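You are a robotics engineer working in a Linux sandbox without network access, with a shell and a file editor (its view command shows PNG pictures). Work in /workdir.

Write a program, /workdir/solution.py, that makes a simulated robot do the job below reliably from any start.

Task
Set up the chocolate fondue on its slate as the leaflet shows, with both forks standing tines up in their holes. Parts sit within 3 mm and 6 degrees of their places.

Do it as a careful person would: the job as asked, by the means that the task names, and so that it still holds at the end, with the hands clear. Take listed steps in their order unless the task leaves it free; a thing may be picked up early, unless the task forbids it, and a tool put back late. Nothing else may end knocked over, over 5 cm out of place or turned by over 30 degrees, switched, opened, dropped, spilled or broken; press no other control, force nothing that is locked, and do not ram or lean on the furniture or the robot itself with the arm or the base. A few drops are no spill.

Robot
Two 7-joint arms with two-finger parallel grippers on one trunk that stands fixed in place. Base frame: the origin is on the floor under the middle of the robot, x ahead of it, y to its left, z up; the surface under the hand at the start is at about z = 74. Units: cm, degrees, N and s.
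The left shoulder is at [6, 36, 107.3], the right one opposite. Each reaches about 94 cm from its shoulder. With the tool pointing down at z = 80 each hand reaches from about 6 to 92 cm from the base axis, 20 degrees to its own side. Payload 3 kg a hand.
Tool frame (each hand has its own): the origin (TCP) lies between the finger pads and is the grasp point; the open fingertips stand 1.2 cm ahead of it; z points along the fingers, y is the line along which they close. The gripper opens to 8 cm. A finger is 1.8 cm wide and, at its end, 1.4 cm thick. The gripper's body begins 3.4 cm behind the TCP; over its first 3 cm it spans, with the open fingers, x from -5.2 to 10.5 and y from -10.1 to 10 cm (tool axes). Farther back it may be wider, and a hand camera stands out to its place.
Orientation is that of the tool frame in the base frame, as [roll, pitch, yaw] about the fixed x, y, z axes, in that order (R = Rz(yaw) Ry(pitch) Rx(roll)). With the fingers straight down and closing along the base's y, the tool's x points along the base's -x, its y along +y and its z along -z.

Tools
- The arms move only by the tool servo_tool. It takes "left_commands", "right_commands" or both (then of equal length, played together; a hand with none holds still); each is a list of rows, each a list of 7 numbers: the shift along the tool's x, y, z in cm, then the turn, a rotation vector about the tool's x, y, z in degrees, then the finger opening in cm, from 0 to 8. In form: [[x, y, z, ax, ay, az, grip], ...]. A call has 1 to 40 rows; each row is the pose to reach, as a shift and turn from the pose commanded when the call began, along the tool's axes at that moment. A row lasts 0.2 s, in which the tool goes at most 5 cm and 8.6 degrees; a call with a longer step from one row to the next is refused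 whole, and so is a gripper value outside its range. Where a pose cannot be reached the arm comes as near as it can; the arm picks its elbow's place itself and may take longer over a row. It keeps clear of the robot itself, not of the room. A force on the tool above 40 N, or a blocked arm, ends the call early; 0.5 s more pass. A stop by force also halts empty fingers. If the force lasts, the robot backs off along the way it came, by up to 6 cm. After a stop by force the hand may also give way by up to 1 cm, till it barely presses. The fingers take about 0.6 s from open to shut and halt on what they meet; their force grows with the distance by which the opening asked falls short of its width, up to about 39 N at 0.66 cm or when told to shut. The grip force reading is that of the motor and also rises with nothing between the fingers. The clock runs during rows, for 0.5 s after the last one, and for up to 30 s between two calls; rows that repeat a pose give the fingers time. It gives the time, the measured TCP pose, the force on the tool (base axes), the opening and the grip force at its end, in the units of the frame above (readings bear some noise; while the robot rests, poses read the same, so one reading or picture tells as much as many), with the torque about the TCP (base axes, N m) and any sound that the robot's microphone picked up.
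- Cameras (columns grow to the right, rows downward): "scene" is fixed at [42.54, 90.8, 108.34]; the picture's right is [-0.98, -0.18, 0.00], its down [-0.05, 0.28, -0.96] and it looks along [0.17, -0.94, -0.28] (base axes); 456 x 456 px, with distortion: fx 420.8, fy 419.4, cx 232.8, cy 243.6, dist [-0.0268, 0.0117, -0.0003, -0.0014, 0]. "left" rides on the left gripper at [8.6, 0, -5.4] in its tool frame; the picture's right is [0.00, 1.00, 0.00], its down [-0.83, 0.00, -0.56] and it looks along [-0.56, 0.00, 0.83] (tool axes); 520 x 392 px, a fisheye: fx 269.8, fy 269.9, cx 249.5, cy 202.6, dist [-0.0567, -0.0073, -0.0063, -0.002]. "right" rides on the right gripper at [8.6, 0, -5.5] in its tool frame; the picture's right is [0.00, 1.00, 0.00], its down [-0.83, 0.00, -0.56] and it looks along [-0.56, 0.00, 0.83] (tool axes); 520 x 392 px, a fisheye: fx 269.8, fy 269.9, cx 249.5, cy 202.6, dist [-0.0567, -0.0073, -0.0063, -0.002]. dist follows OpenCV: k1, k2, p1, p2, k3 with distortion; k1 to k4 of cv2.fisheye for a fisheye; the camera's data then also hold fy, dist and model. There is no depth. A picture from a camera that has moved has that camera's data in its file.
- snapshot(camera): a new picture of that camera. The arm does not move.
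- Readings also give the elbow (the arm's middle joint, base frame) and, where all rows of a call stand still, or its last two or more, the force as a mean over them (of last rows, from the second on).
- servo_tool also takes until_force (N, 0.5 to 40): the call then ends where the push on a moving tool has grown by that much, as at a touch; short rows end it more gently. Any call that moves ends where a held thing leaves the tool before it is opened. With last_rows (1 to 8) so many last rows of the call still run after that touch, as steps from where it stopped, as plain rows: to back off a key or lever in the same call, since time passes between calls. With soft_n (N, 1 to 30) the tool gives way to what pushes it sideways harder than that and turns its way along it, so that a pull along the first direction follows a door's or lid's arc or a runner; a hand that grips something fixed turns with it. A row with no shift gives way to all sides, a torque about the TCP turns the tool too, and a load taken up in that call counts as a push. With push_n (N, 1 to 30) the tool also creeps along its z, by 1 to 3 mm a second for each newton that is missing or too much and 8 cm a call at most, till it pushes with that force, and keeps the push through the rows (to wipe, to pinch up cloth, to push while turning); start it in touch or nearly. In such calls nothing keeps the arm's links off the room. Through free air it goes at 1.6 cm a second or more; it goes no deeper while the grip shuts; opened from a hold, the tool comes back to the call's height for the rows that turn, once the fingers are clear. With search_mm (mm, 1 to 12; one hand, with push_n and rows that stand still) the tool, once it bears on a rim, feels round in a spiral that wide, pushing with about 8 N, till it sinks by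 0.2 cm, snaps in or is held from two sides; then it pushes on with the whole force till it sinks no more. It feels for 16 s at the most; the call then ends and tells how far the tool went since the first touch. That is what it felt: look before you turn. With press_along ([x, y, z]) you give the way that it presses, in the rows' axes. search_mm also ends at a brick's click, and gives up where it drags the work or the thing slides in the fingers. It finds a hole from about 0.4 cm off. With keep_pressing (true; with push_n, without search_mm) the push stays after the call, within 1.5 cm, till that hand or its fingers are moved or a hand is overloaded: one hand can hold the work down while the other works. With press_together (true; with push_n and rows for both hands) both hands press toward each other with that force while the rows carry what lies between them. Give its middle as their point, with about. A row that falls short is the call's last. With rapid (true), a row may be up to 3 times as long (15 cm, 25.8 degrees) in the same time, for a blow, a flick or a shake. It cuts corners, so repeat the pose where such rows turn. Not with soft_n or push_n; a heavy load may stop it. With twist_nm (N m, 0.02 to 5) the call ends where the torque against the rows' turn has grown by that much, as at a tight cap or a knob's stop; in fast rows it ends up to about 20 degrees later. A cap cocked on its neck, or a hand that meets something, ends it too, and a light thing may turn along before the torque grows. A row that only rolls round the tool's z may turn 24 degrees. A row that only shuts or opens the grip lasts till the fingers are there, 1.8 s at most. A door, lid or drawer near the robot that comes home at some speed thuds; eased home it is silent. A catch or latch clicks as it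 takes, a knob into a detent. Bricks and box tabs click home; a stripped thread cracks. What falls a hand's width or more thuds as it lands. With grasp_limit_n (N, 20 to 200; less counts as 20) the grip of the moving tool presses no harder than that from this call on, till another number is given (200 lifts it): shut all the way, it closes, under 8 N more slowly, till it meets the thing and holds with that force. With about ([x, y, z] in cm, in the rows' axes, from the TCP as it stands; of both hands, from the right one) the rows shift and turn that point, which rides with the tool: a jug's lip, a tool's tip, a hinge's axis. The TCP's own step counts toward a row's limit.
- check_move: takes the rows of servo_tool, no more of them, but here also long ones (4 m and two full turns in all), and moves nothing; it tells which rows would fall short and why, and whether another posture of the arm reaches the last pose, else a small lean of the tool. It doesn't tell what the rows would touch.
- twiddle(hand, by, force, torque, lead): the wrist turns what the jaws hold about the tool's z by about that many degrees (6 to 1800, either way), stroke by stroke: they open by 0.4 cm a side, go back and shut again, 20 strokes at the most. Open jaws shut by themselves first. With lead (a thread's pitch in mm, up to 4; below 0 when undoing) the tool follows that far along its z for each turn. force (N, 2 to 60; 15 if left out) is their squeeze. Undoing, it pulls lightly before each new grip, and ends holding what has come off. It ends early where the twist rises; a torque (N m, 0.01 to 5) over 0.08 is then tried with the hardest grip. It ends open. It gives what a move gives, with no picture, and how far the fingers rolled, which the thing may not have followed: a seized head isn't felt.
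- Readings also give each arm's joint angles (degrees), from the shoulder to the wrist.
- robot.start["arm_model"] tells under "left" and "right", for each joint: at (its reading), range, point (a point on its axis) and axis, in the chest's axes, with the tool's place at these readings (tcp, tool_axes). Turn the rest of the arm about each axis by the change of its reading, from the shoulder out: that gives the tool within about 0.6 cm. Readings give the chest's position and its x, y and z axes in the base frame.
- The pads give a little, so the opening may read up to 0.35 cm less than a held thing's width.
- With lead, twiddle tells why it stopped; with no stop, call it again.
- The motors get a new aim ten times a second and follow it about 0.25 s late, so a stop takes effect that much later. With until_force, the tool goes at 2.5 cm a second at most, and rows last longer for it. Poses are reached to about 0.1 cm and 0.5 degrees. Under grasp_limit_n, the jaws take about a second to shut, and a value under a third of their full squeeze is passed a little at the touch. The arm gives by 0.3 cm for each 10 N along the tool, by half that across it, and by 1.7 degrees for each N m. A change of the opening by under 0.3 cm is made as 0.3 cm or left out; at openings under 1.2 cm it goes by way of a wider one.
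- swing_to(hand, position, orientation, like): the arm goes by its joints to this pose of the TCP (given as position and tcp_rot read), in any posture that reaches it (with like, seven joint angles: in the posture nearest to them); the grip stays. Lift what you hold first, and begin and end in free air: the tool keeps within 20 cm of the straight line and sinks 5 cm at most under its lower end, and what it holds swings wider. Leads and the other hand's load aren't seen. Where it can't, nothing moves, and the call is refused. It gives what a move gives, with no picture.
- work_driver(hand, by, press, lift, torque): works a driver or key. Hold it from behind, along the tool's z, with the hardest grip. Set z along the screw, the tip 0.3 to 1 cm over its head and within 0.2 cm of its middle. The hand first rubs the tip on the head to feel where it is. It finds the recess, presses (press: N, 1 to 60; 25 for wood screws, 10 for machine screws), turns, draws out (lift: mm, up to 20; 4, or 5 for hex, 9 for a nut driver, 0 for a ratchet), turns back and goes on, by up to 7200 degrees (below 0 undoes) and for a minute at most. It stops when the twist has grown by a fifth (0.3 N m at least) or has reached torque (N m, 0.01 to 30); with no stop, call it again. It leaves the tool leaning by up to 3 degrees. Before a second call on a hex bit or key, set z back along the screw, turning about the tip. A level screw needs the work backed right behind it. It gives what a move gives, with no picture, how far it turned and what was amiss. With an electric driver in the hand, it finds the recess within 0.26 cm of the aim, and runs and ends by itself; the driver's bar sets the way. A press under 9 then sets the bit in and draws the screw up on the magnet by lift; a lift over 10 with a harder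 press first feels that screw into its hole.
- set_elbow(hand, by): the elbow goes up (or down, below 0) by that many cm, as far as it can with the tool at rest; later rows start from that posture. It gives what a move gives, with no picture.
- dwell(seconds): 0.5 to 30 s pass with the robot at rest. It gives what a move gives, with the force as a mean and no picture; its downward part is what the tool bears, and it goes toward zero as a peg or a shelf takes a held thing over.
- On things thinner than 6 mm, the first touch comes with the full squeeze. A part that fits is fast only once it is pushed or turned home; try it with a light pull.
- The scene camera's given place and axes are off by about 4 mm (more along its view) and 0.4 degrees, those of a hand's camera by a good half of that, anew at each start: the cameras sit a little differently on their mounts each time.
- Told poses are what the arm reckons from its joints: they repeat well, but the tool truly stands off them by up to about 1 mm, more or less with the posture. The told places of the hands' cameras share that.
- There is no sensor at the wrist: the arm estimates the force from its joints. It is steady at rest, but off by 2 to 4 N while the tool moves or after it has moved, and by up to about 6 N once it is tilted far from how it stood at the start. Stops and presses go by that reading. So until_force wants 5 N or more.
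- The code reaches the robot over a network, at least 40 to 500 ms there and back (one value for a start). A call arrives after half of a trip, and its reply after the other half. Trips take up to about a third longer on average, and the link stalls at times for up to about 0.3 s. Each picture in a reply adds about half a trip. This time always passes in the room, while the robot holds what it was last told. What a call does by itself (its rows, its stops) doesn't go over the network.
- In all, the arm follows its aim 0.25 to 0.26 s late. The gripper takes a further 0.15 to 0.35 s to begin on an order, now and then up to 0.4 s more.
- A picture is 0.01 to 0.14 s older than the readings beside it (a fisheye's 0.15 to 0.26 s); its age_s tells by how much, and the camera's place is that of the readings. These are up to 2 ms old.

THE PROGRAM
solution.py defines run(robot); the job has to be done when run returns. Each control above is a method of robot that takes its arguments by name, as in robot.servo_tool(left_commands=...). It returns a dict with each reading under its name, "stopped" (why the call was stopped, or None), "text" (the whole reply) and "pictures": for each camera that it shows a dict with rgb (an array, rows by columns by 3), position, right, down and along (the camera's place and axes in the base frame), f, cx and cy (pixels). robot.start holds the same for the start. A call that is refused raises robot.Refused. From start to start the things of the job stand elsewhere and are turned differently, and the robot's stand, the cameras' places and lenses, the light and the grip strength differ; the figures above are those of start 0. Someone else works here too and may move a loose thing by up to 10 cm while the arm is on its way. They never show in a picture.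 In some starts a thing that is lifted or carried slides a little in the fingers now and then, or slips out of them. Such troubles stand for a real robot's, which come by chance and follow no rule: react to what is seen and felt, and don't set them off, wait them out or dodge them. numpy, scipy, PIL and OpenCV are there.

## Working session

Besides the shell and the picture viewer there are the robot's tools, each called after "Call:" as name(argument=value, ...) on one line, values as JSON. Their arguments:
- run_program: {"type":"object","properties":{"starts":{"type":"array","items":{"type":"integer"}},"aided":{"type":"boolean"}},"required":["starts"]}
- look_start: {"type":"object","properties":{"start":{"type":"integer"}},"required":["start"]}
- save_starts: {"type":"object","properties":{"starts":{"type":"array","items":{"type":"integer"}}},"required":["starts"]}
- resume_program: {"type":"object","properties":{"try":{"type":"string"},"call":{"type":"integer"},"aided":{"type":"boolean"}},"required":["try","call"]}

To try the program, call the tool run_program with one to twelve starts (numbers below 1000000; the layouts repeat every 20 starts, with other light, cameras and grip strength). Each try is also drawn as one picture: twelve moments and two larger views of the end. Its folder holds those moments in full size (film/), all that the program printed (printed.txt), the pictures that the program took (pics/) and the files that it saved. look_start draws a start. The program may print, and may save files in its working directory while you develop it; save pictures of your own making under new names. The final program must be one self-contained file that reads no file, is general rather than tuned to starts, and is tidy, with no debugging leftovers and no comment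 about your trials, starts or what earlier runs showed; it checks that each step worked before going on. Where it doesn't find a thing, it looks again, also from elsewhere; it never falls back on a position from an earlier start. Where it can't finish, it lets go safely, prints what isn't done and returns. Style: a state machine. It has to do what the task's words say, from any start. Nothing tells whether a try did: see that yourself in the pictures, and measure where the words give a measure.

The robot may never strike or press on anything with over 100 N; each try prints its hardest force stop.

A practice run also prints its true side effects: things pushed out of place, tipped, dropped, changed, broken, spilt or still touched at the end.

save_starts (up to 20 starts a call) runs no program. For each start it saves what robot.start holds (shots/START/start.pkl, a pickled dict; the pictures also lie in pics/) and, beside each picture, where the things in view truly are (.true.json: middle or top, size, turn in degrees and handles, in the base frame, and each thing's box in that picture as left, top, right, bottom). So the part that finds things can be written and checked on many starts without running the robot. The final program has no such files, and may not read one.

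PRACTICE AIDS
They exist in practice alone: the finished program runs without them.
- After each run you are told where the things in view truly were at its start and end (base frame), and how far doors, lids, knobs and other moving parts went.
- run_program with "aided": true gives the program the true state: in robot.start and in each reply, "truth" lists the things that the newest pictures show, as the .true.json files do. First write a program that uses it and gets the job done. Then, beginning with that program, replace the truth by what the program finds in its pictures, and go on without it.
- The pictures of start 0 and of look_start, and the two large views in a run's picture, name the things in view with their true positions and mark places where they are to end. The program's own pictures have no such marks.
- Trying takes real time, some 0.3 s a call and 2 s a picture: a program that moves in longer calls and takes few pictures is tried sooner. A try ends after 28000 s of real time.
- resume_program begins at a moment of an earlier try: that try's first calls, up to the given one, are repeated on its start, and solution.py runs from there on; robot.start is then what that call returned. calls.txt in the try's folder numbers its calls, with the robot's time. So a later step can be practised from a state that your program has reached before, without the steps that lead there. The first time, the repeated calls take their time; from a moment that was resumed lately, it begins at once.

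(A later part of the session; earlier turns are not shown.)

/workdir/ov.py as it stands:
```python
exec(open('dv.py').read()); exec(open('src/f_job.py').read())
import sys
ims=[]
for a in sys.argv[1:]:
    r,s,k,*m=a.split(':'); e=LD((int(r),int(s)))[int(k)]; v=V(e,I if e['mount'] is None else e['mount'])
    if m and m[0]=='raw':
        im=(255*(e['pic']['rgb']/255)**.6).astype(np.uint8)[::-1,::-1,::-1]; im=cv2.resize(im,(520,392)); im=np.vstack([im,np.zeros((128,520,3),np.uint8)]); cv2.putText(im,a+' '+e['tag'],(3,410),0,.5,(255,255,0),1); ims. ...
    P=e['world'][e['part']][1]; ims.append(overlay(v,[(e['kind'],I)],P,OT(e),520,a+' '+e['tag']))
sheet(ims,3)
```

Call:
run_program(starts=[175,168,174,162,163,165,167,177], aided=true)

```text
start 175: the program ran to its end; ended at 515 s after 208 calls; force stops 0; side effects: none; picture: runs/019_start175/film.png
truly, at the start (base frame, cm): fondue slate middle [67.5, -2.7, 75.0], turned -90.0 degrees; warmer leg middle [61.0, -19.4, 79.6], turned -78.0 degrees; warmer leg middle [62.2, -24.9, 79.6], turned -78.0 degrees; warmer leg middle [56.2, -23.4, 79.6], turned -78.0 degrees; fondue fork middle [66.4, -18.3, 83.3], turned -78.0 degrees; fondue fork middle [67.6, -23.7, 83.3], turned -78.0 degrees; warmer candle middle [80.1, -13.2, 74.9], turned -64.0 degrees; warmer ring middle [51.8, 6.5, 74.5], turned 86.0 degrees; fondue pot middle [73.9, 19.7, 76.9], turned 43.0 degrees; fork holder middle [61.6, -22.2, 75.3], turned -78.0 degrees; grooved post middle [71.0, -47.4, 82.1], turned 90.0 degrees; grooved post middle [76.0, -43.4, 82.1], turned 180.0 degrees
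truly, at the end (base frame, cm): fondue slate middle [67.5, -2.7, 75.0], turned -90.0 degrees; warmer leg middle [63.6, -1.5, 79.0], turned 11.0 degrees; warmer leg middle [67.5, 5.4, 79.0], turned -60.0 degrees; warmer leg middle [71.5, -1.5, 79.0], turned -76.0 degrees; fondue fork middle [66.3, -18.3, 83.3], turned -77.0 degrees; fondue fork middle [67.6, -23.7, 83.3], turned -77.0 degrees; warmer candle middle [67.5, 0.8, 76.3], turned -109.0 degrees; warmer ring middle [51.8, 6.5, 74.5], turned 86.0 degrees; fondue pot middle [73.9, 19.7, 76.9], turned 43.0 degrees; fork holder middle [61.6, -22.2, 75.3], turned -77.0 degrees; grooved post middle [71.0, -47.4, 82.1], turned 90.0 degrees
Not done: ring, pot, fork 1, fork 2 (dev stop).

start 168: the program ran to its end; ended at 439 s after 181 calls; force stops 0; side effects: none; picture: runs/019_start168/film.png
truly, at the start (base frame, cm): fondue slate middle [74.0, 5.0, 75.0], turned -158.0 degrees; warmer leg middle [60.5, -12.5, 79.6], turned -113.0 degrees; warmer leg middle [58.4, -17.7, 79.6], turned -113.0 degrees; warmer leg middle [54.4, -13.0, 79.6], turned -113.0 degrees; fondue fork middle [65.6, -14.7, 83.3], turned -113.0 degrees; fondue fork middle [63.4, -19.8, 83.3], turned -113.0 degrees; warmer candle middle [82.6, 22.1, 74.9], turned 119.0 degrees; warmer ring middle [50.9, 11.6, 74.5], turned 158.0 degrees; fondue pot middle [65.5, 29.3, 76.9], turned -76.0 degrees; fork holder middle [59.4, -15.1, 75.3], turned -113.0 degrees; grooved post middle [71.0, -37.4, 82.1], turned 90.0 degrees; grooved post middle [76.0, -33.4, 82.1], turned 180.0 degrees; grooved post middle [81.0, -37.4, 82.1], turned 90.0 degrees; chimney cap middle [68.3, -46.8, 75.0], turned -90.0 degrees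; post holder middle [78.5, -35.4, 75.2], turned -90.0 degrees; grooved post middle [86.0, -33.4, 82.1], turned 90.0 degrees
truly, at the end (base frame, cm): fondue slate middle [74.0, 5.0, 75.0], turned -158.0 degrees; warmer leg middle [81.5, 8.1, 79.0], turned -93.0 degrees; warmer leg middle [73.6, 9.2, 79.0], turned -12.0 degrees; warmer leg middle [76.6, 1.8, 79.0], turned -115.0 degrees; fondue fork middle [65.6, -14.6, 83.3], turned -113.0 degrees; fondue fork middle [63.4, -19.8, 83.3], turned -113.0 degrees; warmer candle middle [77.3, 6.4, 76.3], turned 66.0 degrees; warmer ring middle [50.9, 11.6, 74.5], turned 158.0 degrees; fondue pot middle [65.5, 29.3, 76.9], turned -76.0 degrees; grooved post middle [71.0, -37.4, 82.1], turned 90.0 degrees; fork holder middle [59.4, -15.1, 75.3], turned -113.0 degrees; grooved post middle [76.0, -33.4, 82.1], turned 180.0 degrees; chimney cap middle [68.3, -46.8, 75.0], turned -90.0 degrees
Not done: ring, pot, fork 1, fork 2 (dev stop).

start 174: the program ran to its end; ended at 488 s after 190 calls; force stops 0; side effects: none; picture: runs/019_start174/film.png
truly, at the start (base frame, cm): fondue slate middle [63.2, -4.9, 75.0], turned 162.0 degrees; warmer leg middle [66.3, -20.3, 79.6], turned -79.0 degrees; warmer leg middle [67.4, -25.8, 79.6], turned -79.0 degrees; warmer leg middle [61.4, -24.1, 79.6], turned -79.0 degrees; fondue fork middle [71.7, -19.3, 83.3], turned -79.0 degrees; fondue fork middle [72.8, -24.8, 83.3], turned -79.0 degrees; warmer candle middle [49.3, -25.3, 74.9], turned 134.0 degrees; warmer ring middle [49.5, 19.2, 74.5], turned 96.0 degrees; fondue pot middle [70.7, 14.7, 76.9], turned -100.0 degrees; fork holder middle [66.8, -23.1, 75.3], turned -79.0 degrees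; grooved post middle [71.0, -48.4, 82.1], turned 180.0 degrees; grooved post middle [66.0, -52.4, 82.1], turned 90.0 degrees; grooved post middle [76.0, -52.4, 82.1], turned 90.0 degrees; grooved post middle [81.0, -48.4, 82.1], turned 90.0 degrees; post holder middle [73.5, -50.4, 75.2], turned -90.0 degrees; lamp roof middle [83.5, -37.2, 77.3], turned -92.0 degrees
truly, at the end (base frame, cm): fondue slate middle [63.2, -4.9, 75.0], turned 162.0 degrees; warmer leg middle [66.3, -20.3, 79.6], turned -79.0 degrees; warmer leg middle [83.2, -6.2, 74.7], turned 180.0 degrees; warmer leg middle [63.1, -9.0, 79.0], turned -75.0 degrees; fondue fork middle [71.7, -19.3, 83.3], turned -79.0 degrees; fondue fork middle [72.8, -24.8, 83.3], turned -79.0 degrees; warmer candle middle [66.6, -5.9, 76.3], turned 174.0 degrees; warmer ring middle [49.5, 19.2, 74.5], turned 96.0 degrees; fondue pot middle [70.7, 14.7, 76.9], turned -100.0 degrees; grooved post middle [66.0, -52.4, 82.1], turned 90.0 degrees; grooved post middle [71.0, -48.4, 82.1], turned 180.0 degrees; fork holder middle [66.8, -23.1, 75.3], turned -79.0 degrees
Not done: leg 2, leg 3, ring, pot, fork 1, fork 2 (the arm falls short of its aim).

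start 162: the program did not end by itself; ended at 158 s after 67 calls; force stops 0; side effects: none; picture: runs/019_start162/film.png
truly, at the start (base frame, cm): fondue slate middle [65.0, 0.8, 75.0], turned -79.0 degrees; warmer leg middle [63.7, -17.6, 79.6], turned -106.0 degrees; warmer leg middle [62.2, -23.0, 79.6], turned -106.0 degrees; warmer leg middle [57.7, -18.8, 79.6], turned -106.0 degrees; fondue fork middle [69.0, -19.2, 83.3], turned -106.0 degrees; fondue fork middle [67.4, -24.5, 83.3], turned -106.0 degrees; warmer candle middle [50.7, -8.4, 74.9], turned 14.0 degrees; warmer ring middle [50.7, 24.4, 74.5], turned -112.0 degrees; fondue pot middle [70.3, 21.9, 76.9], turned -175.0 degrees; grooved post middle [66.0, -42.4, 82.1], turned 90.0 degrees; grooved post middle [71.0, -38.4, 82.1], turned 180.0 degrees; fork holder middle [62.9, -20.3, 75.3], turned -106.0 degrees; grooved post middle [76.0, -42.4, 82.1], turned 90.0 degrees; chimney cap middle [63.3, -51.8, 75.0], turned -90.0 degrees; post holder middle [73.5, -40.4, 75.2], turned -90.0 degrees; grooved post middle [81.0, -38.4, 82.1], turned 90.0 degrees
truly, at the end (base frame, cm): fondue slate middle [65.0, 0.8, 75.0], turned -79.0 degrees; warmer leg middle [63.7, -17.6, 79.6], turned -106.0 degrees; warmer leg middle [62.2, -23.0, 79.6], turned -106.0 degrees; warmer leg middle [67.6, 3.5, 76.7], turned -29.0 degrees; fondue fork middle [69.0, -19.2, 83.3], turned -106.0 degrees; fondue fork middle [67.4, -24.5, 83.3], turned -106.0 degrees; warmer candle middle [64.4, 4.2, 76.3], turned 25.0 degrees; warmer ring middle [50.7, 24.4, 74.5], turned -112.0 degrees; fondue pot middle [70.3, 21.9, 76.9], turned -175.0 degrees; fork holder middle [62.9, -20.3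, 75.3], turned -106.0 degrees; fondue leaflet middle [92.8, 6.4, 87.3], turned -89.0 degrees; lamp roof middle [83.5, -27.2, 77.3], turned -92.0 degrees; grooved post middle [71.0, -38.4, 82.1], turned 180.0 degrees; grooved post middle [81.0, -38.4, 82.1], turned 90.0 degrees; grooved post middle [66.0, -42.4, 82.1], turned 90.0 degrees

start 163: the program ran to its end; ended at 780 s after 278 calls; force stops 0; side effects: none; picture: runs/019_start163/film.png
truly, at the start (base frame, cm): fondue slate middle [72.3, -0.5, 75.0], turned 156.0 degrees; warmer leg middle [66.8, -20.3, 79.6], turned -65.0 degrees; warmer leg middle [69.2, -25.3, 79.6], turned -65.0 degrees; warmer leg middle [63.0, -25.1, 79.6], turned -65.0 degrees; fondue fork middle [71.8, -17.9, 83.3], turned -65.0 degrees; fondue fork middle [74.2, -23.0, 83.3], turned -65.0 degrees; warmer candle middle [52.0, 1.4, 74.9], turned 66.0 degrees; warmer ring middle [60.5, 18.2, 74.5], turned -92.0 degrees; fondue pot middle [77.0, 18.7, 76.9], turned -92.0 degrees; fork holder middle [68.0, -22.8, 75.3], turned -65.0 degrees; grooved post middle [76.0, -43.4, 82.1], turned 180.0 degrees; grooved post middle [71.0, -47.4, 82.1], turned 90.0 degrees; grooved post middle [81.0, -47.4, 82.1], turned 90.0 degrees; grooved post middle [86.0, -43.4, 82.1], turned 90.0 degrees; post holder middle [78.5, -45.4, 75.2], turned -90.0 degrees; lamp roof middle [88.5, -32.2, 77.3], turned -92.0 degrees
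truly, at the end (base frame, cm): fondue slate middle [72.3, -0.5, 75.0], turned 156.0 degrees; warmer leg middle [51.5, 31.8, 69.7], turned 130.0 degrees; warmer leg middle [79.7, -3.8, 79.0], turned -99.0 degrees; warmer leg middle [71.8, -4.6, 79.0], turned -45.0 degrees; fondue fork middle [71.8, -18.0, 83.3], turned -65.0 degrees; fondue fork middle [74.1, -23.0, 83.3], turned -65.0 degrees; warmer candle middle [75.5, -2.0, 76.3], turned -167.0 degrees; warmer ring middle [60.5, 18.2, 74.5], turned -92.0 degrees; fondue pot middle [77.0, 18.7, 76.9], turned -92.0 degrees; grooved post middle [71.0, -47.4, 82.1], turned 90.0 degrees; fork holder middle [68.0, -22.8, 75.3], turned -65.0 degrees
truly, parts that move: lower right cabinet door turns from 0 (shut) to 95 (open) degrees: 0 at the start, 0 to 0 on the way, 0 at the end; upper right cabinet door turns from 0 (shut) to 95 (open) degrees: 0 at the start, 0 to 0 on the way, 0 at the end
Not done: leg 3, ring, pot, fork 1, fork 2 (the arm falls short of its aim).

start 165: the program ran to its end; ended at 721 s after 276 calls; force stops 0; side effects: none; picture: runs/019_start165/film.png
truly, at the start (base frame, cm): fondue slate middle [59.1, 2.3, 75.0], turned -3.0 degrees; warmer leg middle [70.4, -20.5, 79.6], turned -99.0 degrees; warmer leg middle [69.6, -26.0, 79.6], turned -99.0 degrees; warmer leg middle [64.6, -22.4, 79.6], turned -99.0 degrees; fondue fork middle [75.9, -21.3, 83.3], turned -99.0 degrees; fondue fork middle [75.0, -26.8, 83.3], turned -99.0 degrees; warmer candle middle [55.1, -15.9, 74.9], turned -109.0 degrees; warmer ring middle [51.7, 21.2, 74.5], turned -90.0 degrees; fondue pot middle [72.2, 22.5, 76.9], turned -94.0 degrees; grooved post middle [71.0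, -47.4, 82.1], turned 90.0 degrees; fork holder middle [70.0, -23.2, 75.3], turned -99.0 degrees; grooved post middle [76.0, -43.4, 82.1], turned 180.0 degrees; grooved post middle [81.0, -47.4, 82.1], turned 90.0 degrees; chimney cap middle [68.3, -56.8, 75.0], turned -90.0 degrees
truly, at the end (base frame, cm): fondue slate middle [59.1, 2.3, 75.0], turned -3.0 degrees; warmer leg middle [57.7, -1.6, 79.0], turned -120.0 degrees; warmer leg middle [51.0, 2.8, 79.0], turned -157.0 degrees; warmer leg middle [58.2, 6.3, 79.0], turned 98.0 degrees; fondue fork middle [75.9, -21.3, 83.3], turned -99.0 degrees; fondue fork middle [75.0, -26.8, 83.3], turned -99.0 degrees; warmer candle middle [55.7, 2.5, 76.3], turned -68.0 degrees; warmer ring middle [51.7, 21.2, 74.5], turned -90.0 degrees; fondue pot middle [72.2, 22.5, 76.9], turned -94.0 degrees; grooved post middle [71.0, -47.4, 82.1], turned 90.0 degrees
Not done: ring, pot, fork 1, fork 2 (dev stop).

start 167: the program ran to its end; ended at 236 s after 110 calls; force stops 0; side effects: none; picture: runs/019_start167/film.png
truly, at the start (base frame, cm): fondue slate middle [69.0, 2.5, 75.0], turned -8.0 degrees; warmer leg middle [64.4, -19.2, 79.6], turned -63.0 degrees; warmer leg middle [67.0, -24.2, 79.6], turned -63.0 degrees; warmer leg middle [60.8, -24.2, 79.6], turned -63.0 degrees; fondue fork middle [69.3, -16.7, 83.3], turned -63.0 degrees; fondue fork middle [71.9, -21.6, 83.3], turned -63.0 degrees; warmer candle middle [47.6, 4.0, 74.9], turned 143.0 degrees; warmer ring middle [50.3, 21.1, 74.5], turned 90.0 degrees; fondue pot middle [64.1, 21.4, 76.9], turned -176.0 degrees; fork holder middle [65.7, -21.7, 75.3], turned -63.0 degrees; grooved post middle [71.0, -38.4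, 82.1], turned 180.0 degrees; grooved post middle [66.0, -42.4, 82.1], turned 90.0 degrees; grooved post middle [76.0, -42.4, 82.1], turned 90.0 degrees; grooved post middle [81.0, -38.4, 82.1], turned 90.0 degrees; post holder middle [73.5, -40.4, 75.2], turned -90.0 degrees; lamp roof middle [83.5, -27.2, 77.3], turned -92.0 degrees
truly, at the end (base frame, cm): fondue slate middle [69.0, 2.5, 75.0], turned -8.0 degrees; warmer leg middle [64.6, -6.3, 74.7], turned -108.0 degrees; warmer leg middle [61.0, 3.5, 79.0], turned -53.0 degrees; warmer leg middle [68.3, 6.6, 79.0], turned -37.0 degrees; fondue fork middle [69.3, -16.7, 83.3], turned -63.0 degrees; fondue fork middle [71.9, -21.7, 83.3], turned -63.0 degrees; warmer candle middle [65.6, 2.9, 76.3], turned 136.0 degrees; warmer ring middle [50.3, 21.1, 74.5], turned 90.0 degrees; fondue pot middle [64.1, 21.4, 76.9], turned -176.0 degrees; grooved post middle [66.0, -42.4, 82.1], turned 90.0 degrees; grooved post middle [71.0, -38.4, 82.1], turned 180.0 degrees; chimney cap middle [63.3, -51.8, 75.0], turned -90.0 degrees; fork holder middle [65.7, -21.7, 75.3], turned -63.0 degrees; grooved post middle [76.0, -42.4, 82.1], turned 90.0 degrees
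Not done: leg 3, ring, pot, fork 1, fork 2 (no hand can get at the leg).

start 177: the program ran to its end; ended at 506 s after 211 calls; force stops 0; side effects: none; picture: runs/019_start177/film.png
truly, at the start (base frame, cm): fondue slate middle [71.2, -2.8, 75.0], turned 67.0 degrees; warmer leg middle [65.3, -22.9, 79.6], turned -68.0 degrees; warmer leg middle [67.4, -28.1, 79.6], turned -68.0 degrees; warmer leg middle [61.3, -27.6, 79.6], turned -68.0 degrees; fondue fork middle [70.4, -20.9, 83.3], turned -68.0 degrees; fondue fork middle [72.5, -26.1, 83.3], turned -68.0 degrees; warmer candle middle [55.6, -10.0, 74.9], turned 156.0 degrees; warmer ring middle [53.6, 18.6, 74.5], turned -87.0 degrees; fondue pot middle [76.5, 21.8, 76.9], turned 143.0 degrees; grooved post middle [71.0, -47.4, 82.1], turned 90.0 degrees; grooved post middle [76.0, -43.4, 82.1], turned 180.0 degrees; fork holder middle [66.4, -25.5, 75.3], turned -68.0 degrees; grooved post middle [81.0, -47.4, 82.1], turned 90.0 degrees; grooved post middle [86.0, -43.4, 82.1], turned 90.0 degrees; post holder middle [78.5, -45.4, 75.2], turned -90.0 degrees; chimney cap middle [68.3, -56.8, 75.0], turned -90.0 degrees
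truly, at the end (base frame, cm): fondue slate middle [71.2, -2.8, 75.0], turned 67.0 degrees; warmer leg middle [74.4, -5.5, 79.0], turned -5.0 degrees; warmer leg middle [68.0, -10.2, 79.0], turned 3.0 degrees; warmer leg middle [67.1, -2.3, 79.0], turned -38.0 degrees; fondue fork middle [70.4, -20.9, 83.3], turned -68.0 degrees; fondue fork middle [72.5, -26.1, 83.3], turned -68.0 degrees; warmer candle middle [69.9, -6.0, 76.3], turned 133.0 degrees; warmer ring middle [53.6, 18.6, 74.5], turned -87.0 degrees; fondue pot middle [76.5, 21.8, 76.9], turned 143.0 degrees; grooved post middle [71.0, -47.4, 82.1], turned 90.0 degrees; fork holder middle [66.4, -25.5, 75.3], turned -68.0 degrees
Not done: ring, pot, fork 1, fork 2 (dev stop).
```

```bash
cd /workdir && python an.py 019 | cut -c1-190 | grep -v "| truth"; grep -h -A1 "RELAY" runs/019*/dev.txt | grep RELAY | cut -c1-220; ls -la runs/019_start162; cat runs/019_start162/printed.txt; tail -5 runs/019_start162/calls.txt | cut -c1-200
```

```text
== runs/019_start163 85 pics; lowers 3
    carry leg 1 t126.0 | DROP leg 1 27 [ 63.05 -25.13  79.74]
    carry leg 1 t126.0 | SETBACK forced drop
    search leg 1 t134.7 | LOCATE leg 3 0.86 192 [ 63.07 -25.14  75.74] [ 0. -0.  1.]
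    carry leg 3 t292.4 | DROP leg 7 28 [ 65.1  -13.26  81.74]
    carry leg 3 t292.4 | SETBACK forced drop
    search leg 3 t303.2 | LOCATE leg 3 0.7 216 [61.11 -8.7  74.49] [ 0.43 -0.9   0.05]
    approach leg 3 t315.4 | TROUBLE the leg has moved
    approach leg 3 t350.6 | TROUBLE the leg isn't where it was
    search leg 3 t369.3 | LOCATE leg 3 0.75 217 [61.14 -8.68 74.52] [ 0.43 -0.9   0.02]
    hand_over leg 3 t439.6 | STOP stopped in row 5 (left hand): the held thing left the tool; the commanded pose is now the measured one
    hand_over leg 3 t439.6 | SOUND ['heard: thud, thud']
    hand_over leg 3 t439.6 | SETBACK stopped in row 5 (left hand): the held thing left the tool; the commanded pose is now the measured one
    search leg 3 t461.9 | LOCATE leg 3 0.0 0 [ 54.03  -4.18 106.83] [0.   0.7  0.71]
    search leg 3 t461.9 | LOCATE leg 4 0.69 139 [55.51 51.57 73.34] [-0.31 -0.49  0.81]
    approach leg 3 t552.6 | TROUBLE the leg isn't where it was
    search leg 3 t558.6 | LOCATE leg 3 0.0 0 [55.51 51.57 73.34] [-0.31 -0.49  0.81]
    search leg 3 t558.6 | LOCATE leg 4 0.71 151 [54.32 54.19 73.98] [ 0.61 -0.03  0.79]
    approach leg 3 t641.9 | SETBACK stopped in row 24 (left hand): the force on the tool changed by as much as was asked; the commanded po
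    approach leg 3 t664.9 | TROUBLE the leg isn't where it was
    search leg 3 t671.3 | LOCATE leg 3 0.0 0 [54.68 55.23 73.98] [ 0.61 -0.01  0.79]
    search leg 3 t671.3 | LOCATE leg 4 0.65 145 [50.36 51.43 73.88] [0.74 0.06 0.68]
    approach leg 3 t748.2 | SETBACK the arm falls short of its aim
    approach leg 3 t761.7 | SETBACK the arm falls short of its aim
    approach leg 3 t767.3 | SETBACK the arm falls short of its aim
    choose leg 3 t772.5 | TROUBLE the arm falls short of its aim
    park leg 3 t772.5 | Not done: leg 3, ring, pot, fork 1, fork 2 (the arm falls short of its aim).
    [39] lift leg true offset in tool [0.38 0.05 2.63] tilt 0 w 1.25
    [55] lift leg true offset in tool [-0.35 -0.05  0.07] tilt 90 w 1.3
== runs/019_start165 74 pics; lowers 11
    carry leg 1 t120.4 | DROP leg 11 23 [59.87 -1.35 79.64]
    carry leg 1 t120.4 | SETBACK forced drop
    search leg 1 t132.2 | LOCATE leg 3 0.64 217 [59.87  0.29 76.5 ] [ 0.09 -1.    0.02]
    search leg 1 t132.2 | LOCATE leg 4 0.7 283 [60.03  0.22 76.47] [ 0.06 -1.    0.05]
    feel leg 1 t293.1 | lower True [ 0.04 -1.09  2.98] -> [ 0.02 -1.1   0.92] [1.8, 1.2, -1.5]
    feel leg 1 t293.1 | slid -0.04
    insert leg 1 t301.3 | lower True [-0.03 -0.1   1.17] -> [-0.   -0.01  0.72] [0.5, 0.3, 0.3]
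    carry leg 2 t340.5 | DROP leg 32 36 [50.9   2.81 78.35]
    carry leg 2 t340.5 | SETBACK forced drop
    search leg 2 t356.7 | LOCATE leg 3 0.52 219 [50.99  1.42 76.99] [-0.55 -0.84 -0.05]
    search leg 2 t356.7 | LOCATE leg 4 0.68 223 [51.38  1.01 76.58] [-0.6  -0.8   0.04]
    feel leg 3 t513.3 | lower True [-0.39  1.05  3.09] -> [-0.38  1.1   0.98] [0.5, -0.4, -1.5]
    feel leg 3 t513.3 | slid -0.2
    insert leg 3 t521.5 | lower True [-0.02  0.04  1.19] -> [ 0.   -0.01  0.86] [0.2, 1.0, -1.2]
    insert leg 3 t521.5 | lower True [ 0.   -0.01  0.86] -> [-0.03 -0.01  0.8 ] [-0.3, -0.3, -1.3]
    feel leg 3 t534.6 | lower True [-0.44  1.02  1.96] -> [-0.36  1.12  0.91] [0.3, -0.1, -0.1]
    feel leg 3 t534.6 | slid -0.22
    carry leg 2 t590.5 | DROP leg 5 38 [ 68.48 -24.16  85.66]
    carry leg 2 t590.5 | SETBACK forced drop
    search leg 2 t601.5 | LOCATE leg 3 0.76 214 [ 57.49 -34.44  74.61] [0.83 0.56 0.02]
    feel leg 2 t695.1 | lower True [-1.15 -0.3   3.02] -> [-1.11 -0.28  0.98] [0.7, -1.0, -0.4]
    feel leg 2 t695.1 | slid -0.24
    park leg 2 t714.2 | Not done: ring, pot, fork 1, fork 2 (dev stop).
    [32] align leg true offset in tool [ 1.87 -0.04  1.37] tilt 179 w 1.37
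    [52] align leg true offset in tool [1.77 0.05 1.25] tilt 180 w 1.37
    [71] align leg true offset in tool [ 1.69 -0.01  1.16] tilt 179 w 1.39
== runs/019_start167 36 pics; lowers 3
    carry leg 3 t185.6 | DROP leg 14 19 [67.27 -1.33 78.07]
    carry leg 3 t185.6 | SETBACK forced drop
    search leg 3 t196.8 | LOCATE leg 3 0.75 227 [68.29 -7.61 74.64] [-0.95  0.32  0.02]
    choose leg 3 t209.2 | TROUBLE no hand can get at the leg
    park leg 3 t209.2 | Not done: leg 3, ring, pot, fork 1, fork 2 (no hand can get at the leg).
== runs/019_start168 58 pics; lowers 5
    carry leg 2 t146.5 | DROP leg 1 25 [ 60.55 -12.48  79.7 ]
    carry leg 2 t146.5 | SETBACK forced drop
    search leg 2 t155.5 | LOCATE leg 3 0.8 192 [ 60.51 -12.49  75.74] [0.   0.01 1.  ]
    carry leg 3 t256.8 | DROP leg 8 27 [63.61 -8.31 84.27]
    carry leg 3 t256.8 | SETBACK forced drop
    search leg 3 t268.0 | LOCATE leg 3 0.77 212 [59.64 -8.44 74.65] [ 0.16  0.99 -0.01]
    approach leg 3 t304.3 | TROUBLE the leg isn't where it was
    search leg 3 t322.0 | LOCATE leg 3 0.82 221 [60.91 -0.81 74.56] [-0.17 -0.98  0.03]
    feel leg 3 t418.1 | lower True [-1.03  0.46  3.2 ] -> [-1.05  0.46  0.93] [0.7, 0.5, 1.0]
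    feel leg 3 t418.1 | slid -0.11
    park leg 3 t434.0 | Not done: ring, pot, fork 1, fork 2 (dev stop).
    [55] align leg true offset in tool [ 1.82 -0.04  1.3 ] tilt 0 w 1.4
== runs/019_start174 46 pics; lowers 3
    carry leg 1 t125.5 | DROP leg 15 21 [63.08 -9.02 78.72]
    carry leg 1 t125.5 | SETBACK forced drop
    search leg 1 t139.1 | LOCATE leg 3 0.75 199 [ 61.73 -10.15  75.99] [0. 0. 1.]
    carry leg 2 t248.1 | DROP leg 15 25 [70.85 -7.43 85.65]
    carry leg 2 t248.1 | SETBACK forced drop
    search leg 2 t261.9 | LOCATE leg 3 0.65 212 [62.15 -2.71 76.55] [ 0.39 -0.92  0.04]
    search leg 2 t261.9 | LOCATE leg 4 0.76 259 [65.14 -9.94 76.68] [-0.38  0.93 -0.03]
    carry leg 2 t418.2 | SETBACK the arm falls short of its aim
    carry leg 2 t428.7 | SETBACK the arm falls short of its aim
    carry leg 2 t435.2 | SETBACK the arm falls short of its aim
    carry leg 2 t442.3 | SETBACK the arm falls short of its aim
    carry leg 2 t448.8 | SETBACK the arm falls short of its aim
    carry leg 2 t456.6 | SETBACK the arm falls short of its aim
    give_up leg 2 t459.9 | lower True [-1.39 -0.19 14.94] -> [-1.58  0.09 -0.52] [0.3, -0.4, 0.3]
    park leg 2 t480.9 | Not done: leg 2, leg 3, ring, pot, fork 1, fork 2 (the arm falls short of its aim).
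    [43] lift leg true offset in tool [ 0.17 -0.02 -1.26] tilt 114 w 1.29
== runs/019_start175 61 pics; lowers 5
    carry leg 1 t117.6 | DROP leg 19 27 [71.57 -1.51 79.63]
    carry leg 1 t117.6 | SETBACK forced drop
    search leg 1 t130.7 | LOCATE leg 3 0.58 224 [75.31 -1.9  76.61] [-1.   -0.05  0.01]
    search leg 1 t130.7 | LOCATE leg 4 0.76 295 [75.12 -1.83 76.52] [-1.   -0.05  0.01]
    feel leg 1 t295.2 | lower True [0.37 1.02 3.07] -> [0.37 0.99 0.91] [0.1, -0.4, -0.4]
    feel leg 1 t295.2 | slid -0.09
    carry leg 3 t388.2 | DROP leg 12 29 [49.13 -8.41 78.25]
    carry leg 3 t388.2 | SETBACK forced drop
    search leg 3 t400.1 | LOCATE leg 3 0.81 199 [49.3  -9.65 74.17] [0. 0. 1.]
    approach leg 3 t414.2 | TROUBLE the leg isn't where it was
    search leg 3 t435.1 | LOCATE leg 3 0.83 198 [49.34 -9.62 74.04] [-0.  0.  1.]
    park leg 3 t510.4 | Not done: ring, pot, fork 1, fork 2 (dev stop).
    [32] align leg true offset in tool [1.82 0.05 1.33] tilt 179 w 1.39
== runs/019_start177 66 pics; lowers 7
    carry leg 2 t144.0 | DROP leg 2 25 [ 67.44 -28.13  84.76]
    carry leg 2 t144.0 | SETBACK forced drop
    search leg 2 t152.0 | LOCATE leg 3 0.74 213 [ 66.72 -27.84  77.22] [-0.99  0.16  0.03]
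    approach leg 2 t165.3 | TROUBLE the leg isn't where it was
    search leg 2 t206.2 | LOCATE leg 3 0.79 221 [ 66.8  -27.83  77.16] [-0.99  0.17  0.01]
    approach leg 2 t219.3 | TROUBLE the leg isn't where it was
    search leg 2 t257.4 | LOCATE leg 3 0.79 221 [ 66.72 -27.83  77.25] [-0.99  0.16  0.01]
    feel leg 2 t344.3 | lower True [ 0.51 -1.13  3.16] -> [ 0.5  -1.12  0.91] [-0.3, -1.1, 1.2]
    feel leg 2 t344.3 | slid -0.05
    carry leg 3 t384.6 | STOP stopped in row 5 (right hand): the held thing left the tool; the commanded pose is now the measured one
    carry leg 3 t384.6 | SETBACK stopped in row 5 (right hand): the held thing left the tool; the commanded pose is now the measured on
    search leg 3 t391.1 | LOCATE leg 3 0.72 215 [ 69.21 -36.11  74.26] [-0.32  0.84  0.43]
    feel leg 3 t482.8 | lower True [-1.04  0.4   3.15] -> [-0.99  0.4   0.94] [-1.2, -1.5, 2.1]
    feel leg 3 t482.8 | slid -0.04
    insert leg 3 t490.2 | lower True [0.   0.04 1.2 ] -> [-0.    0.01  0.78] [-2.8, -3.6, 0.7]
    park leg 3 t501.2 | Not done: ring, pot, fork 1, fork 2 (dev stop).
    [47] align leg true offset in tool [1.99 0.06 1.31] tilt 179 w 1.38
    [63] align leg true offset in tool [1.39 0.05 1.3 ] tilt 180 w 1.38
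    plan leg 3 right [ 64.51 -15.72  74.67] [115.81   8.    -0.  ] [-39.39   8.     0.  ] 2.3 RELAY [0.77 0.   2.4 ] [-0.99  0.    0.14] [-0.14  0.   -0.99] 0
    plan leg 3 right [ 64.09 -14.81  74.67] [96.75 -8.   -0.  ] [-39.39   8.     0.  ] 2.7 RELAY [0.77 0.   2.4 ] [-0.99  0.   -0.14] [ 0.14 -0.   -0.99] 20
    plan leg 3 right [ 64.52 -15.72  74.67] [115.62   8.    -0.  ] [-39.39   8.     0.  ] 2.3 RELAY [0.77 0.   2.4 ] [-0.99  0.    0.14] [-0.14  0.   -0.99] 0
    plan leg 3 left [56.09 51.89 79.15] [-174.    -50.42    7.42] [50.74  8.    0.  ] 0.5 RELAY [0.77 0.   2.4 ] [-0.99  0.   -0.14] [ 0.14 -0.   -0.99] 0
    plan leg 3 left [56.62 52.94 79.15] [-165.46  -50.42    7.42] [50.74  8.    0.  ] 3.3 RELAY [0.77 0.   2.4 ] [-0.99  0.   -0.14] [ 0.14 -0.   -0.99] 0
    plan leg 3 left [51.02 51.63 73.88] [-165.46  -50.42    7.42] [50.74  8.    0.  ] 3.8 RELAY [0.77 0.   3.  ] [-0.99  0.    0.14] [0.14 0.   0.99] 0
    plan leg 1 left [60.03  0.22 76.67] [-86.57  -8.    -0.  ] [86.84  8.    0.  ] 0.3 RELAY [0.77 0.   2.4 ] [-0.99  0.   -0.14] [ 0.14 -0.   -0.99] 0
    plan leg 3 right [46.66 -5.2  76.67] [52.78 -8.   -0.  ] [-108.16    8.      0.  ] 0.4 RELAY [0.77 0.   2.4 ] [-0.99  0.   -0.14] [ 0.14 -0.   -0.99] 0
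    plan leg 2 right [ 57.49 -34.44  74.67] [33.77 -8.   -0.  ] [-138.22    8.      0.  ] 0.8 RELAY [0.77 0.   2.4 ] [-0.99  0.   -0.14] [ 0.14 -0.   -0.99] 0
    plan leg 3 right [59.64 -8.44 74.67] [80.56 -8.   -0.  ] [-37.58   8.     0.  ] 0.2 RELAY [0.77 0.   2.4 ] [-0.99  0.   -0.14] [ 0.14 -0.   -0.99] 0
    plan leg 3 right [59.58 -8.49 74.67] [80.2 -8.  -0. ] [-37.58   8.     0.  ] 0.2 RELAY [0.77 0.   2.4 ] [-0.99  0.   -0.14] [ 0.14 -0.   -0.99] 0
    plan leg 2 right [62.19 -2.72 76.67] [132.26 -18.     0.  ] [-48.15   8.     0.  ] 7.5 RELAY [0.88 0.   1.6 ] [-0.95  0.    0.31] [0.31 0.   0.95] 20
    plan leg 1 left [75.12 -1.83 76.67] [-177.3   -8.    -0. ] [45.13  8.    0.  ] 0.8 RELAY [0.77 0.   2.4 ] [-0.99  0.   -0.14] [ 0.14 -0.   -0.99] 0
    plan leg 2 right [ 59.03 -26.56  77.27] [10.53 -8.   -0.  ] [-53.23   8.     0.  ] 7.4 RELAY [0.77 0.   2.4 ] [-0.99  0.   -0.14] [ 0.14 -0.   -0.99] 20
    plan leg 2 right [ 59.11 -26.53  77.27] [10.41 -8.   -0.  ] [-53.23   8.     0.  ] 7.6 RELAY [0.77 0.   1.6 ] [-0.99  0.   -0.14] [ 0.14 -0.   -0.99] 20
    plan leg 2 right [ 59.03 -26.56  77.27] [10.64 -8.   -0.  ] [-53.23   8.     0.  ] 7.3 RELAY [0.77 0.   2.4 ] [-0.99  0.   -0.14] [ 0.14 -0.   -0.99] 20
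    plan leg 3 right [ 69.21 -36.11  74.26] [110.59   7.76  -0.28] [-38.57   8.     0.  ] 1.7 RELAY [0.88 0.   3.  ] [-0.95  0.   -0.31] [ 0.31 -0.   -0.95] 0
total 1300
drwxr-xr-x   4 agent agent    4096 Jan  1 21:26 .
drwxr-xr-x 100 agent agent    4096 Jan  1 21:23 ..
-rw-r--r--   1 agent agent    1376 Jan  1  1970 calls.txt
drwxr-xr-x   2 agent agent    4096 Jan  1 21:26 film
-rw-r--r--   1 agent agent 1211396 Jan  1  1970 film.png
drwxr-xr-x   2 agent agent    4096 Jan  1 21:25 pics
-rw-r--r--   1 agent agent       0 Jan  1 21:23 printed.txt
-rw-r--r--   1 agent agent   94450 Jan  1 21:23 solution.py
63 147.1 s snapshot
64 151.8 s servo_tool
65 152.2 s snapshot
66 157.0 s servo_tool
67 157.4 s snapshot
```

```bash
cd /workdir && grep -B6 "TROUBLE the leg" runs/019*/dev.txt | grep "relocate\|TROUBLE" | cut -c1-150; sed -n '/^hand_over/,/^search/p' runs/019_start163/dev.txt | cut -c1-200;  grep -h -A5 "^hand_over" runs/019*/dev.txt | cut -c1-150
```

```text
runs/019_start163/dev.txt-    [43] relocate leg* s0.48/66 [0.21 0.05 0.   0.   0.   2.43]
runs/019_start163/dev.txt-    [44] relocate leg* s0.42/59 [-0.01 -0.1   0.    0.    0.   -0.37]
runs/019_start163/dev.txt-    [45] relocate leg* s0.45/57 [-0.61  0.95  0.    0.    0.   -1.11]
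runs/019_start163/dev.txt:    TROUBLE the leg has moved
runs/019_start163/dev.txt-    [46] relocate leg* s0.60/68 [ 0.16 -1.01  0.    0.    0.   -3.51]
runs/019_start163/dev.txt-    [47] relocate leg* s0.55/64 [0.23 0.01 0.   0.   0.   2.32]
runs/019_start163/dev.txt-    [48] relocate leg* s0.32/60 [0.26 0.18 0.   0.   0.   2.78]
runs/019_start163/dev.txt:    TROUBLE the leg isn't where it was
runs/019_start163/dev.txt-    [65] relocate leg* s0.16/64 [-0.92  0.37  0.    0.    0.    4.51]
runs/019_start163/dev.txt:    TROUBLE the leg isn't where it was
runs/019_start163/dev.txt-    [76] relocate leg* s0.47/73 [-0.94  0.6   0.    0.    0.   -0.71]
runs/019_start163/dev.txt:    TROUBLE the leg isn't where it was
runs/019_start168/dev.txt-    [43] relocate leg* s0.75/67 [ 0.01 -0.1   0.    0.    0.    0.5 ]
runs/019_start168/dev.txt-    [44] relocate leg* s0.36/65 [ 0.14 -0.03  0.    0.    0.    1.09]
runs/019_start168/dev.txt-    [45] relocate leg* s0.33/57 [-0.02  0.6   0.    0.    0.   -1.12]
runs/019_start168/dev.txt:    TROUBLE the leg isn't where it was
runs/019_start175/dev.txt-    [49] relocate leg* s0.50/64 [ 0.03 -0.    0.    0.    0.    1.51]
runs/019_start175/dev.txt:    TROUBLE the leg isn't where it was
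runs/019_start177/dev.txt-    [29] relocate leg* s0.54/68 [ 0.03 -0.    0.    0.    0.    0.86]
runs/019_start177/dev.txt-    [30] relocate leg* s0.39/64 [-0.12 -0.26  0.    0.    0.    0.31]
runs/019_start177/dev.txt-    [31] relocate leg* s0.30/60 [ 0.02  0.27  0.    0.    0.   -4.05]
runs/019_start177/dev.txt:    TROUBLE the leg isn't where it was
runs/019_start177/dev.txt-    [35] relocate leg* s0.49/68 [-0.07  0.02  0.    0.    0.   -0.4 ]
runs/019_start177/dev.txt-    [36] relocate leg* s0.49/64 [-0.05 -0.06  0.    0.    0.   -1.63]
runs/019_start177/dev.txt-    [37] relocate leg* s0.30/57 [-0.13 -0.2   0.    0.    0.    2.8 ]
runs/019_start177/dev.txt:    TROUBLE the leg isn't where it was
hand_over leg 3 t439.6
    [56] measure_hold leg s0.23/45 [-0.02  0.01 -0.01 -0.04  0.1   0.  ]
    [56] measure_hold leg* s0.23/45 [-0.02  0.01 -0.01 -0.04  0.1   0.  ]
    [56] measure_hold leg* s0.24/45 [-0.    0.01 -0.04 -0.04 -0.05 -0.  ]
    STOP stopped in row 5 (left hand): the held thing left the tool; the commanded pose is now the measured one
    SOUND ['heard: thud, thud']
    SETBACK stopped in row 5 (left hand): the held thing left the tool; the commanded pose is now the measured one
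recover leg 3 t458.9
choose leg 3 t461.9
search leg 3 t461.9
hand_over leg 3 t439.6
    [56] measure_hold leg s0.23/45 [-0.02  0.01 -0.01 -0.04  0.1   0.  ]
    [56] measure_hold leg* s0.23/45 [-0.02  0.01 -0.01 -0.04  0.1   0.  ]
    [56] measure_hold leg* s0.24/45 [-0.    0.01 -0.04 -0.04 -0.05 -0.  ]
    STOP stopped in row 5 (left hand): the held thing left the tool; the commanded pose is now the measured one
    SOUND ['heard: thud, thud']
--
hand_over leg 1 t261.6
    [30] measure_hold leg s0.40/45 [ 0.06 -0.04 -0.02  0.14 -0.69 -0.  ]
    [30] measure_hold leg* s0.42/45 [ 0.04 -0.05 -0.01  0.17 -1.66  0.  ]
    [30] measure_hold leg* s0.45/43 [ 0.01 -0.05 -0.09  0.12 -0.26 -0.  ]
    [31] measure_hold leg s0.66/66 [ 0.04  0.05  0.05  0.19 -0.56  0.  ]
    [31] measure_hold leg* s0.65/66 [ 0.02  0.05  0.06  0.18 -0.77 -0.  ]
--
hand_over leg 3 t480.4
    [50] measure_hold leg s0.49/43 [ 0.03 -0.07 -0.01 -0.09  0.26 -0.  ]
    [50] measure_hold leg* s0.50/42 [ 0.02 -0.07 -0.01 -0.06 -0.43 -0.  ]
    [50] measure_hold leg* s0.39/44 [ 0.07 -0.04 -0.22  0.11 -0.33  0.  ]
    [51] measure_hold leg s0.43/66 [ 0.   -0.04 -0.   -0.03  0.68 -0.  ]
    [51] measure_hold leg* s0.68/64 [-0.   -0.04  0.   -0.07 -4.82 -0.  ]
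--
hand_over leg 2 t667.7
    [69] measure_hold leg s0.42/43 [ 0.    0.03 -0.01 -0.18 -0.22  0.  ]
    [69] measure_hold leg* s0.40/43 [ 0.02  0.02  0.    0.07 -7.67  0.  ]
    [69] measure_hold leg* s0.37/43 [-0.04  0.03 -0.06 -0.14  0.08  0.  ]
    [70] measure_hold leg s0.45/61 [ 0.06 -0.02  0.11 -0.2   1.6   0.  ]
    [70] measure_hold leg* s0.60/61 [ 0.03 -0.02  0.02 -0.04 -5.66 -0.  ]
--
hand_over leg 3 t386.1
    [53] measure_hold leg s0.20/41 [ 0.03  0.02 -0.01  0.05  0.02 -0.  ]
    [53] measure_hold leg* s0.38/46 [ 0.01  0.07  0.01 -0.15  8.86  0.01]
    [53] measure_hold leg* s0.42/45 [-0.02  0.01 -0.76  0.08  0.13 -0.  ]
    [54] measure_hold leg s0.77/61 [ 0.06 -0.    0.03 -0.3  -0.72  0.  ]
    [54] measure_hold leg* s0.90/61 [-0.07 -0.02  0.2  -0.17 -0.53  0.  ]
--
hand_over leg 2 t392.0
    [44] measure_hold leg s0.30/59 [-0.2  -0.   -0.06 -0.07 -0.2  -0.  ]
    [44] measure_hold leg* s0.25/59 [ 0.   -0.02  0.    0.05 -7.45  0.  ]
    [44] measure_hold leg* s0.46/56 [ 0.03  0.   -1.4   0.04  0.22  0.  ]
    [45] measure_hold leg s0.13/59 [-0.03  0.   -0.01 -0.18  0.   -0.  ]
    [45] measure_hold leg* s0.17/59 [ 0.03 -0.01  0.04 -0.42 -7.04 -0.03]
--
hand_over leg 1 t266.9
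    [30] measure_hold leg s0.44/45 [ 0.14  0.   -0.03  0.26 -0.26 -0.  ]
    [30] measure_hold leg* s0.43/44 [ 0.07 -0.01 -0.    0.34 -2.78  0.01]
    [30] measure_hold leg* s0.38/44 [ 0.03 -0.01 -0.15  0.24  0.19 -0.  ]
    [31] measure_hold leg s0.65/66 [ 0.12  0.07  0.12  0.4   1.06 -0.  ]
    [31] measure_hold leg* s0.62/63 [-0.01  0.04  0.19 -0.08 -0.06  0.  ]
--
hand_over leg 2 t318.8
    [45] measure_hold leg s0.29/44 [ 0.03 -0.01  0.   -0.07  0.76 -0.  ]
    [45] measure_hold leg* s0.35/44 [ 0.01 -0.01  0.   -0.03  3.08  0.  ]
    [45] measure_hold leg* s0.32/44 [ 0.02 -0.   -0.86 -0.02  0.25 -0.  ]
    [46] measure_hold leg s0.81/66 [-0.04  0.09  0.02  0.26  0.29 -0.  ]
    [46] measure_hold leg* s0.81/66 [ 0.02  0.08 -0.13  0.32 -0.45 -0.  ]
--
hand_over leg 3 t451.5
    [61] measure_hold leg s0.48/49 [-0.05 -0.07  0.03  0.01  0.5   0.  ]
    [61] measure_hold leg* s0.40/46 [ 0.12 -0.05 -0.03 -0.15  5.6   0.01]
    [61] measure_hold leg* s0.44/45 [ 0.01 -0.06  0.07  0.04  0.38  0.  ]
    [62] measure_hold leg s0.85/66 [ 0.03  0.1   0.05  0.09 -0.32  0.  ]
    [62] measure_hold leg* s0.86/66 [-0.04  0.1   0.08  0.03 -0.72 -0.  ]
```

```bash
cd /workdir && python ov.py 19:174:42 19:174:43:raw 19:174:45:raw 19:177:31 19:168:45 19:163:45
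```

```text
(no output)
```

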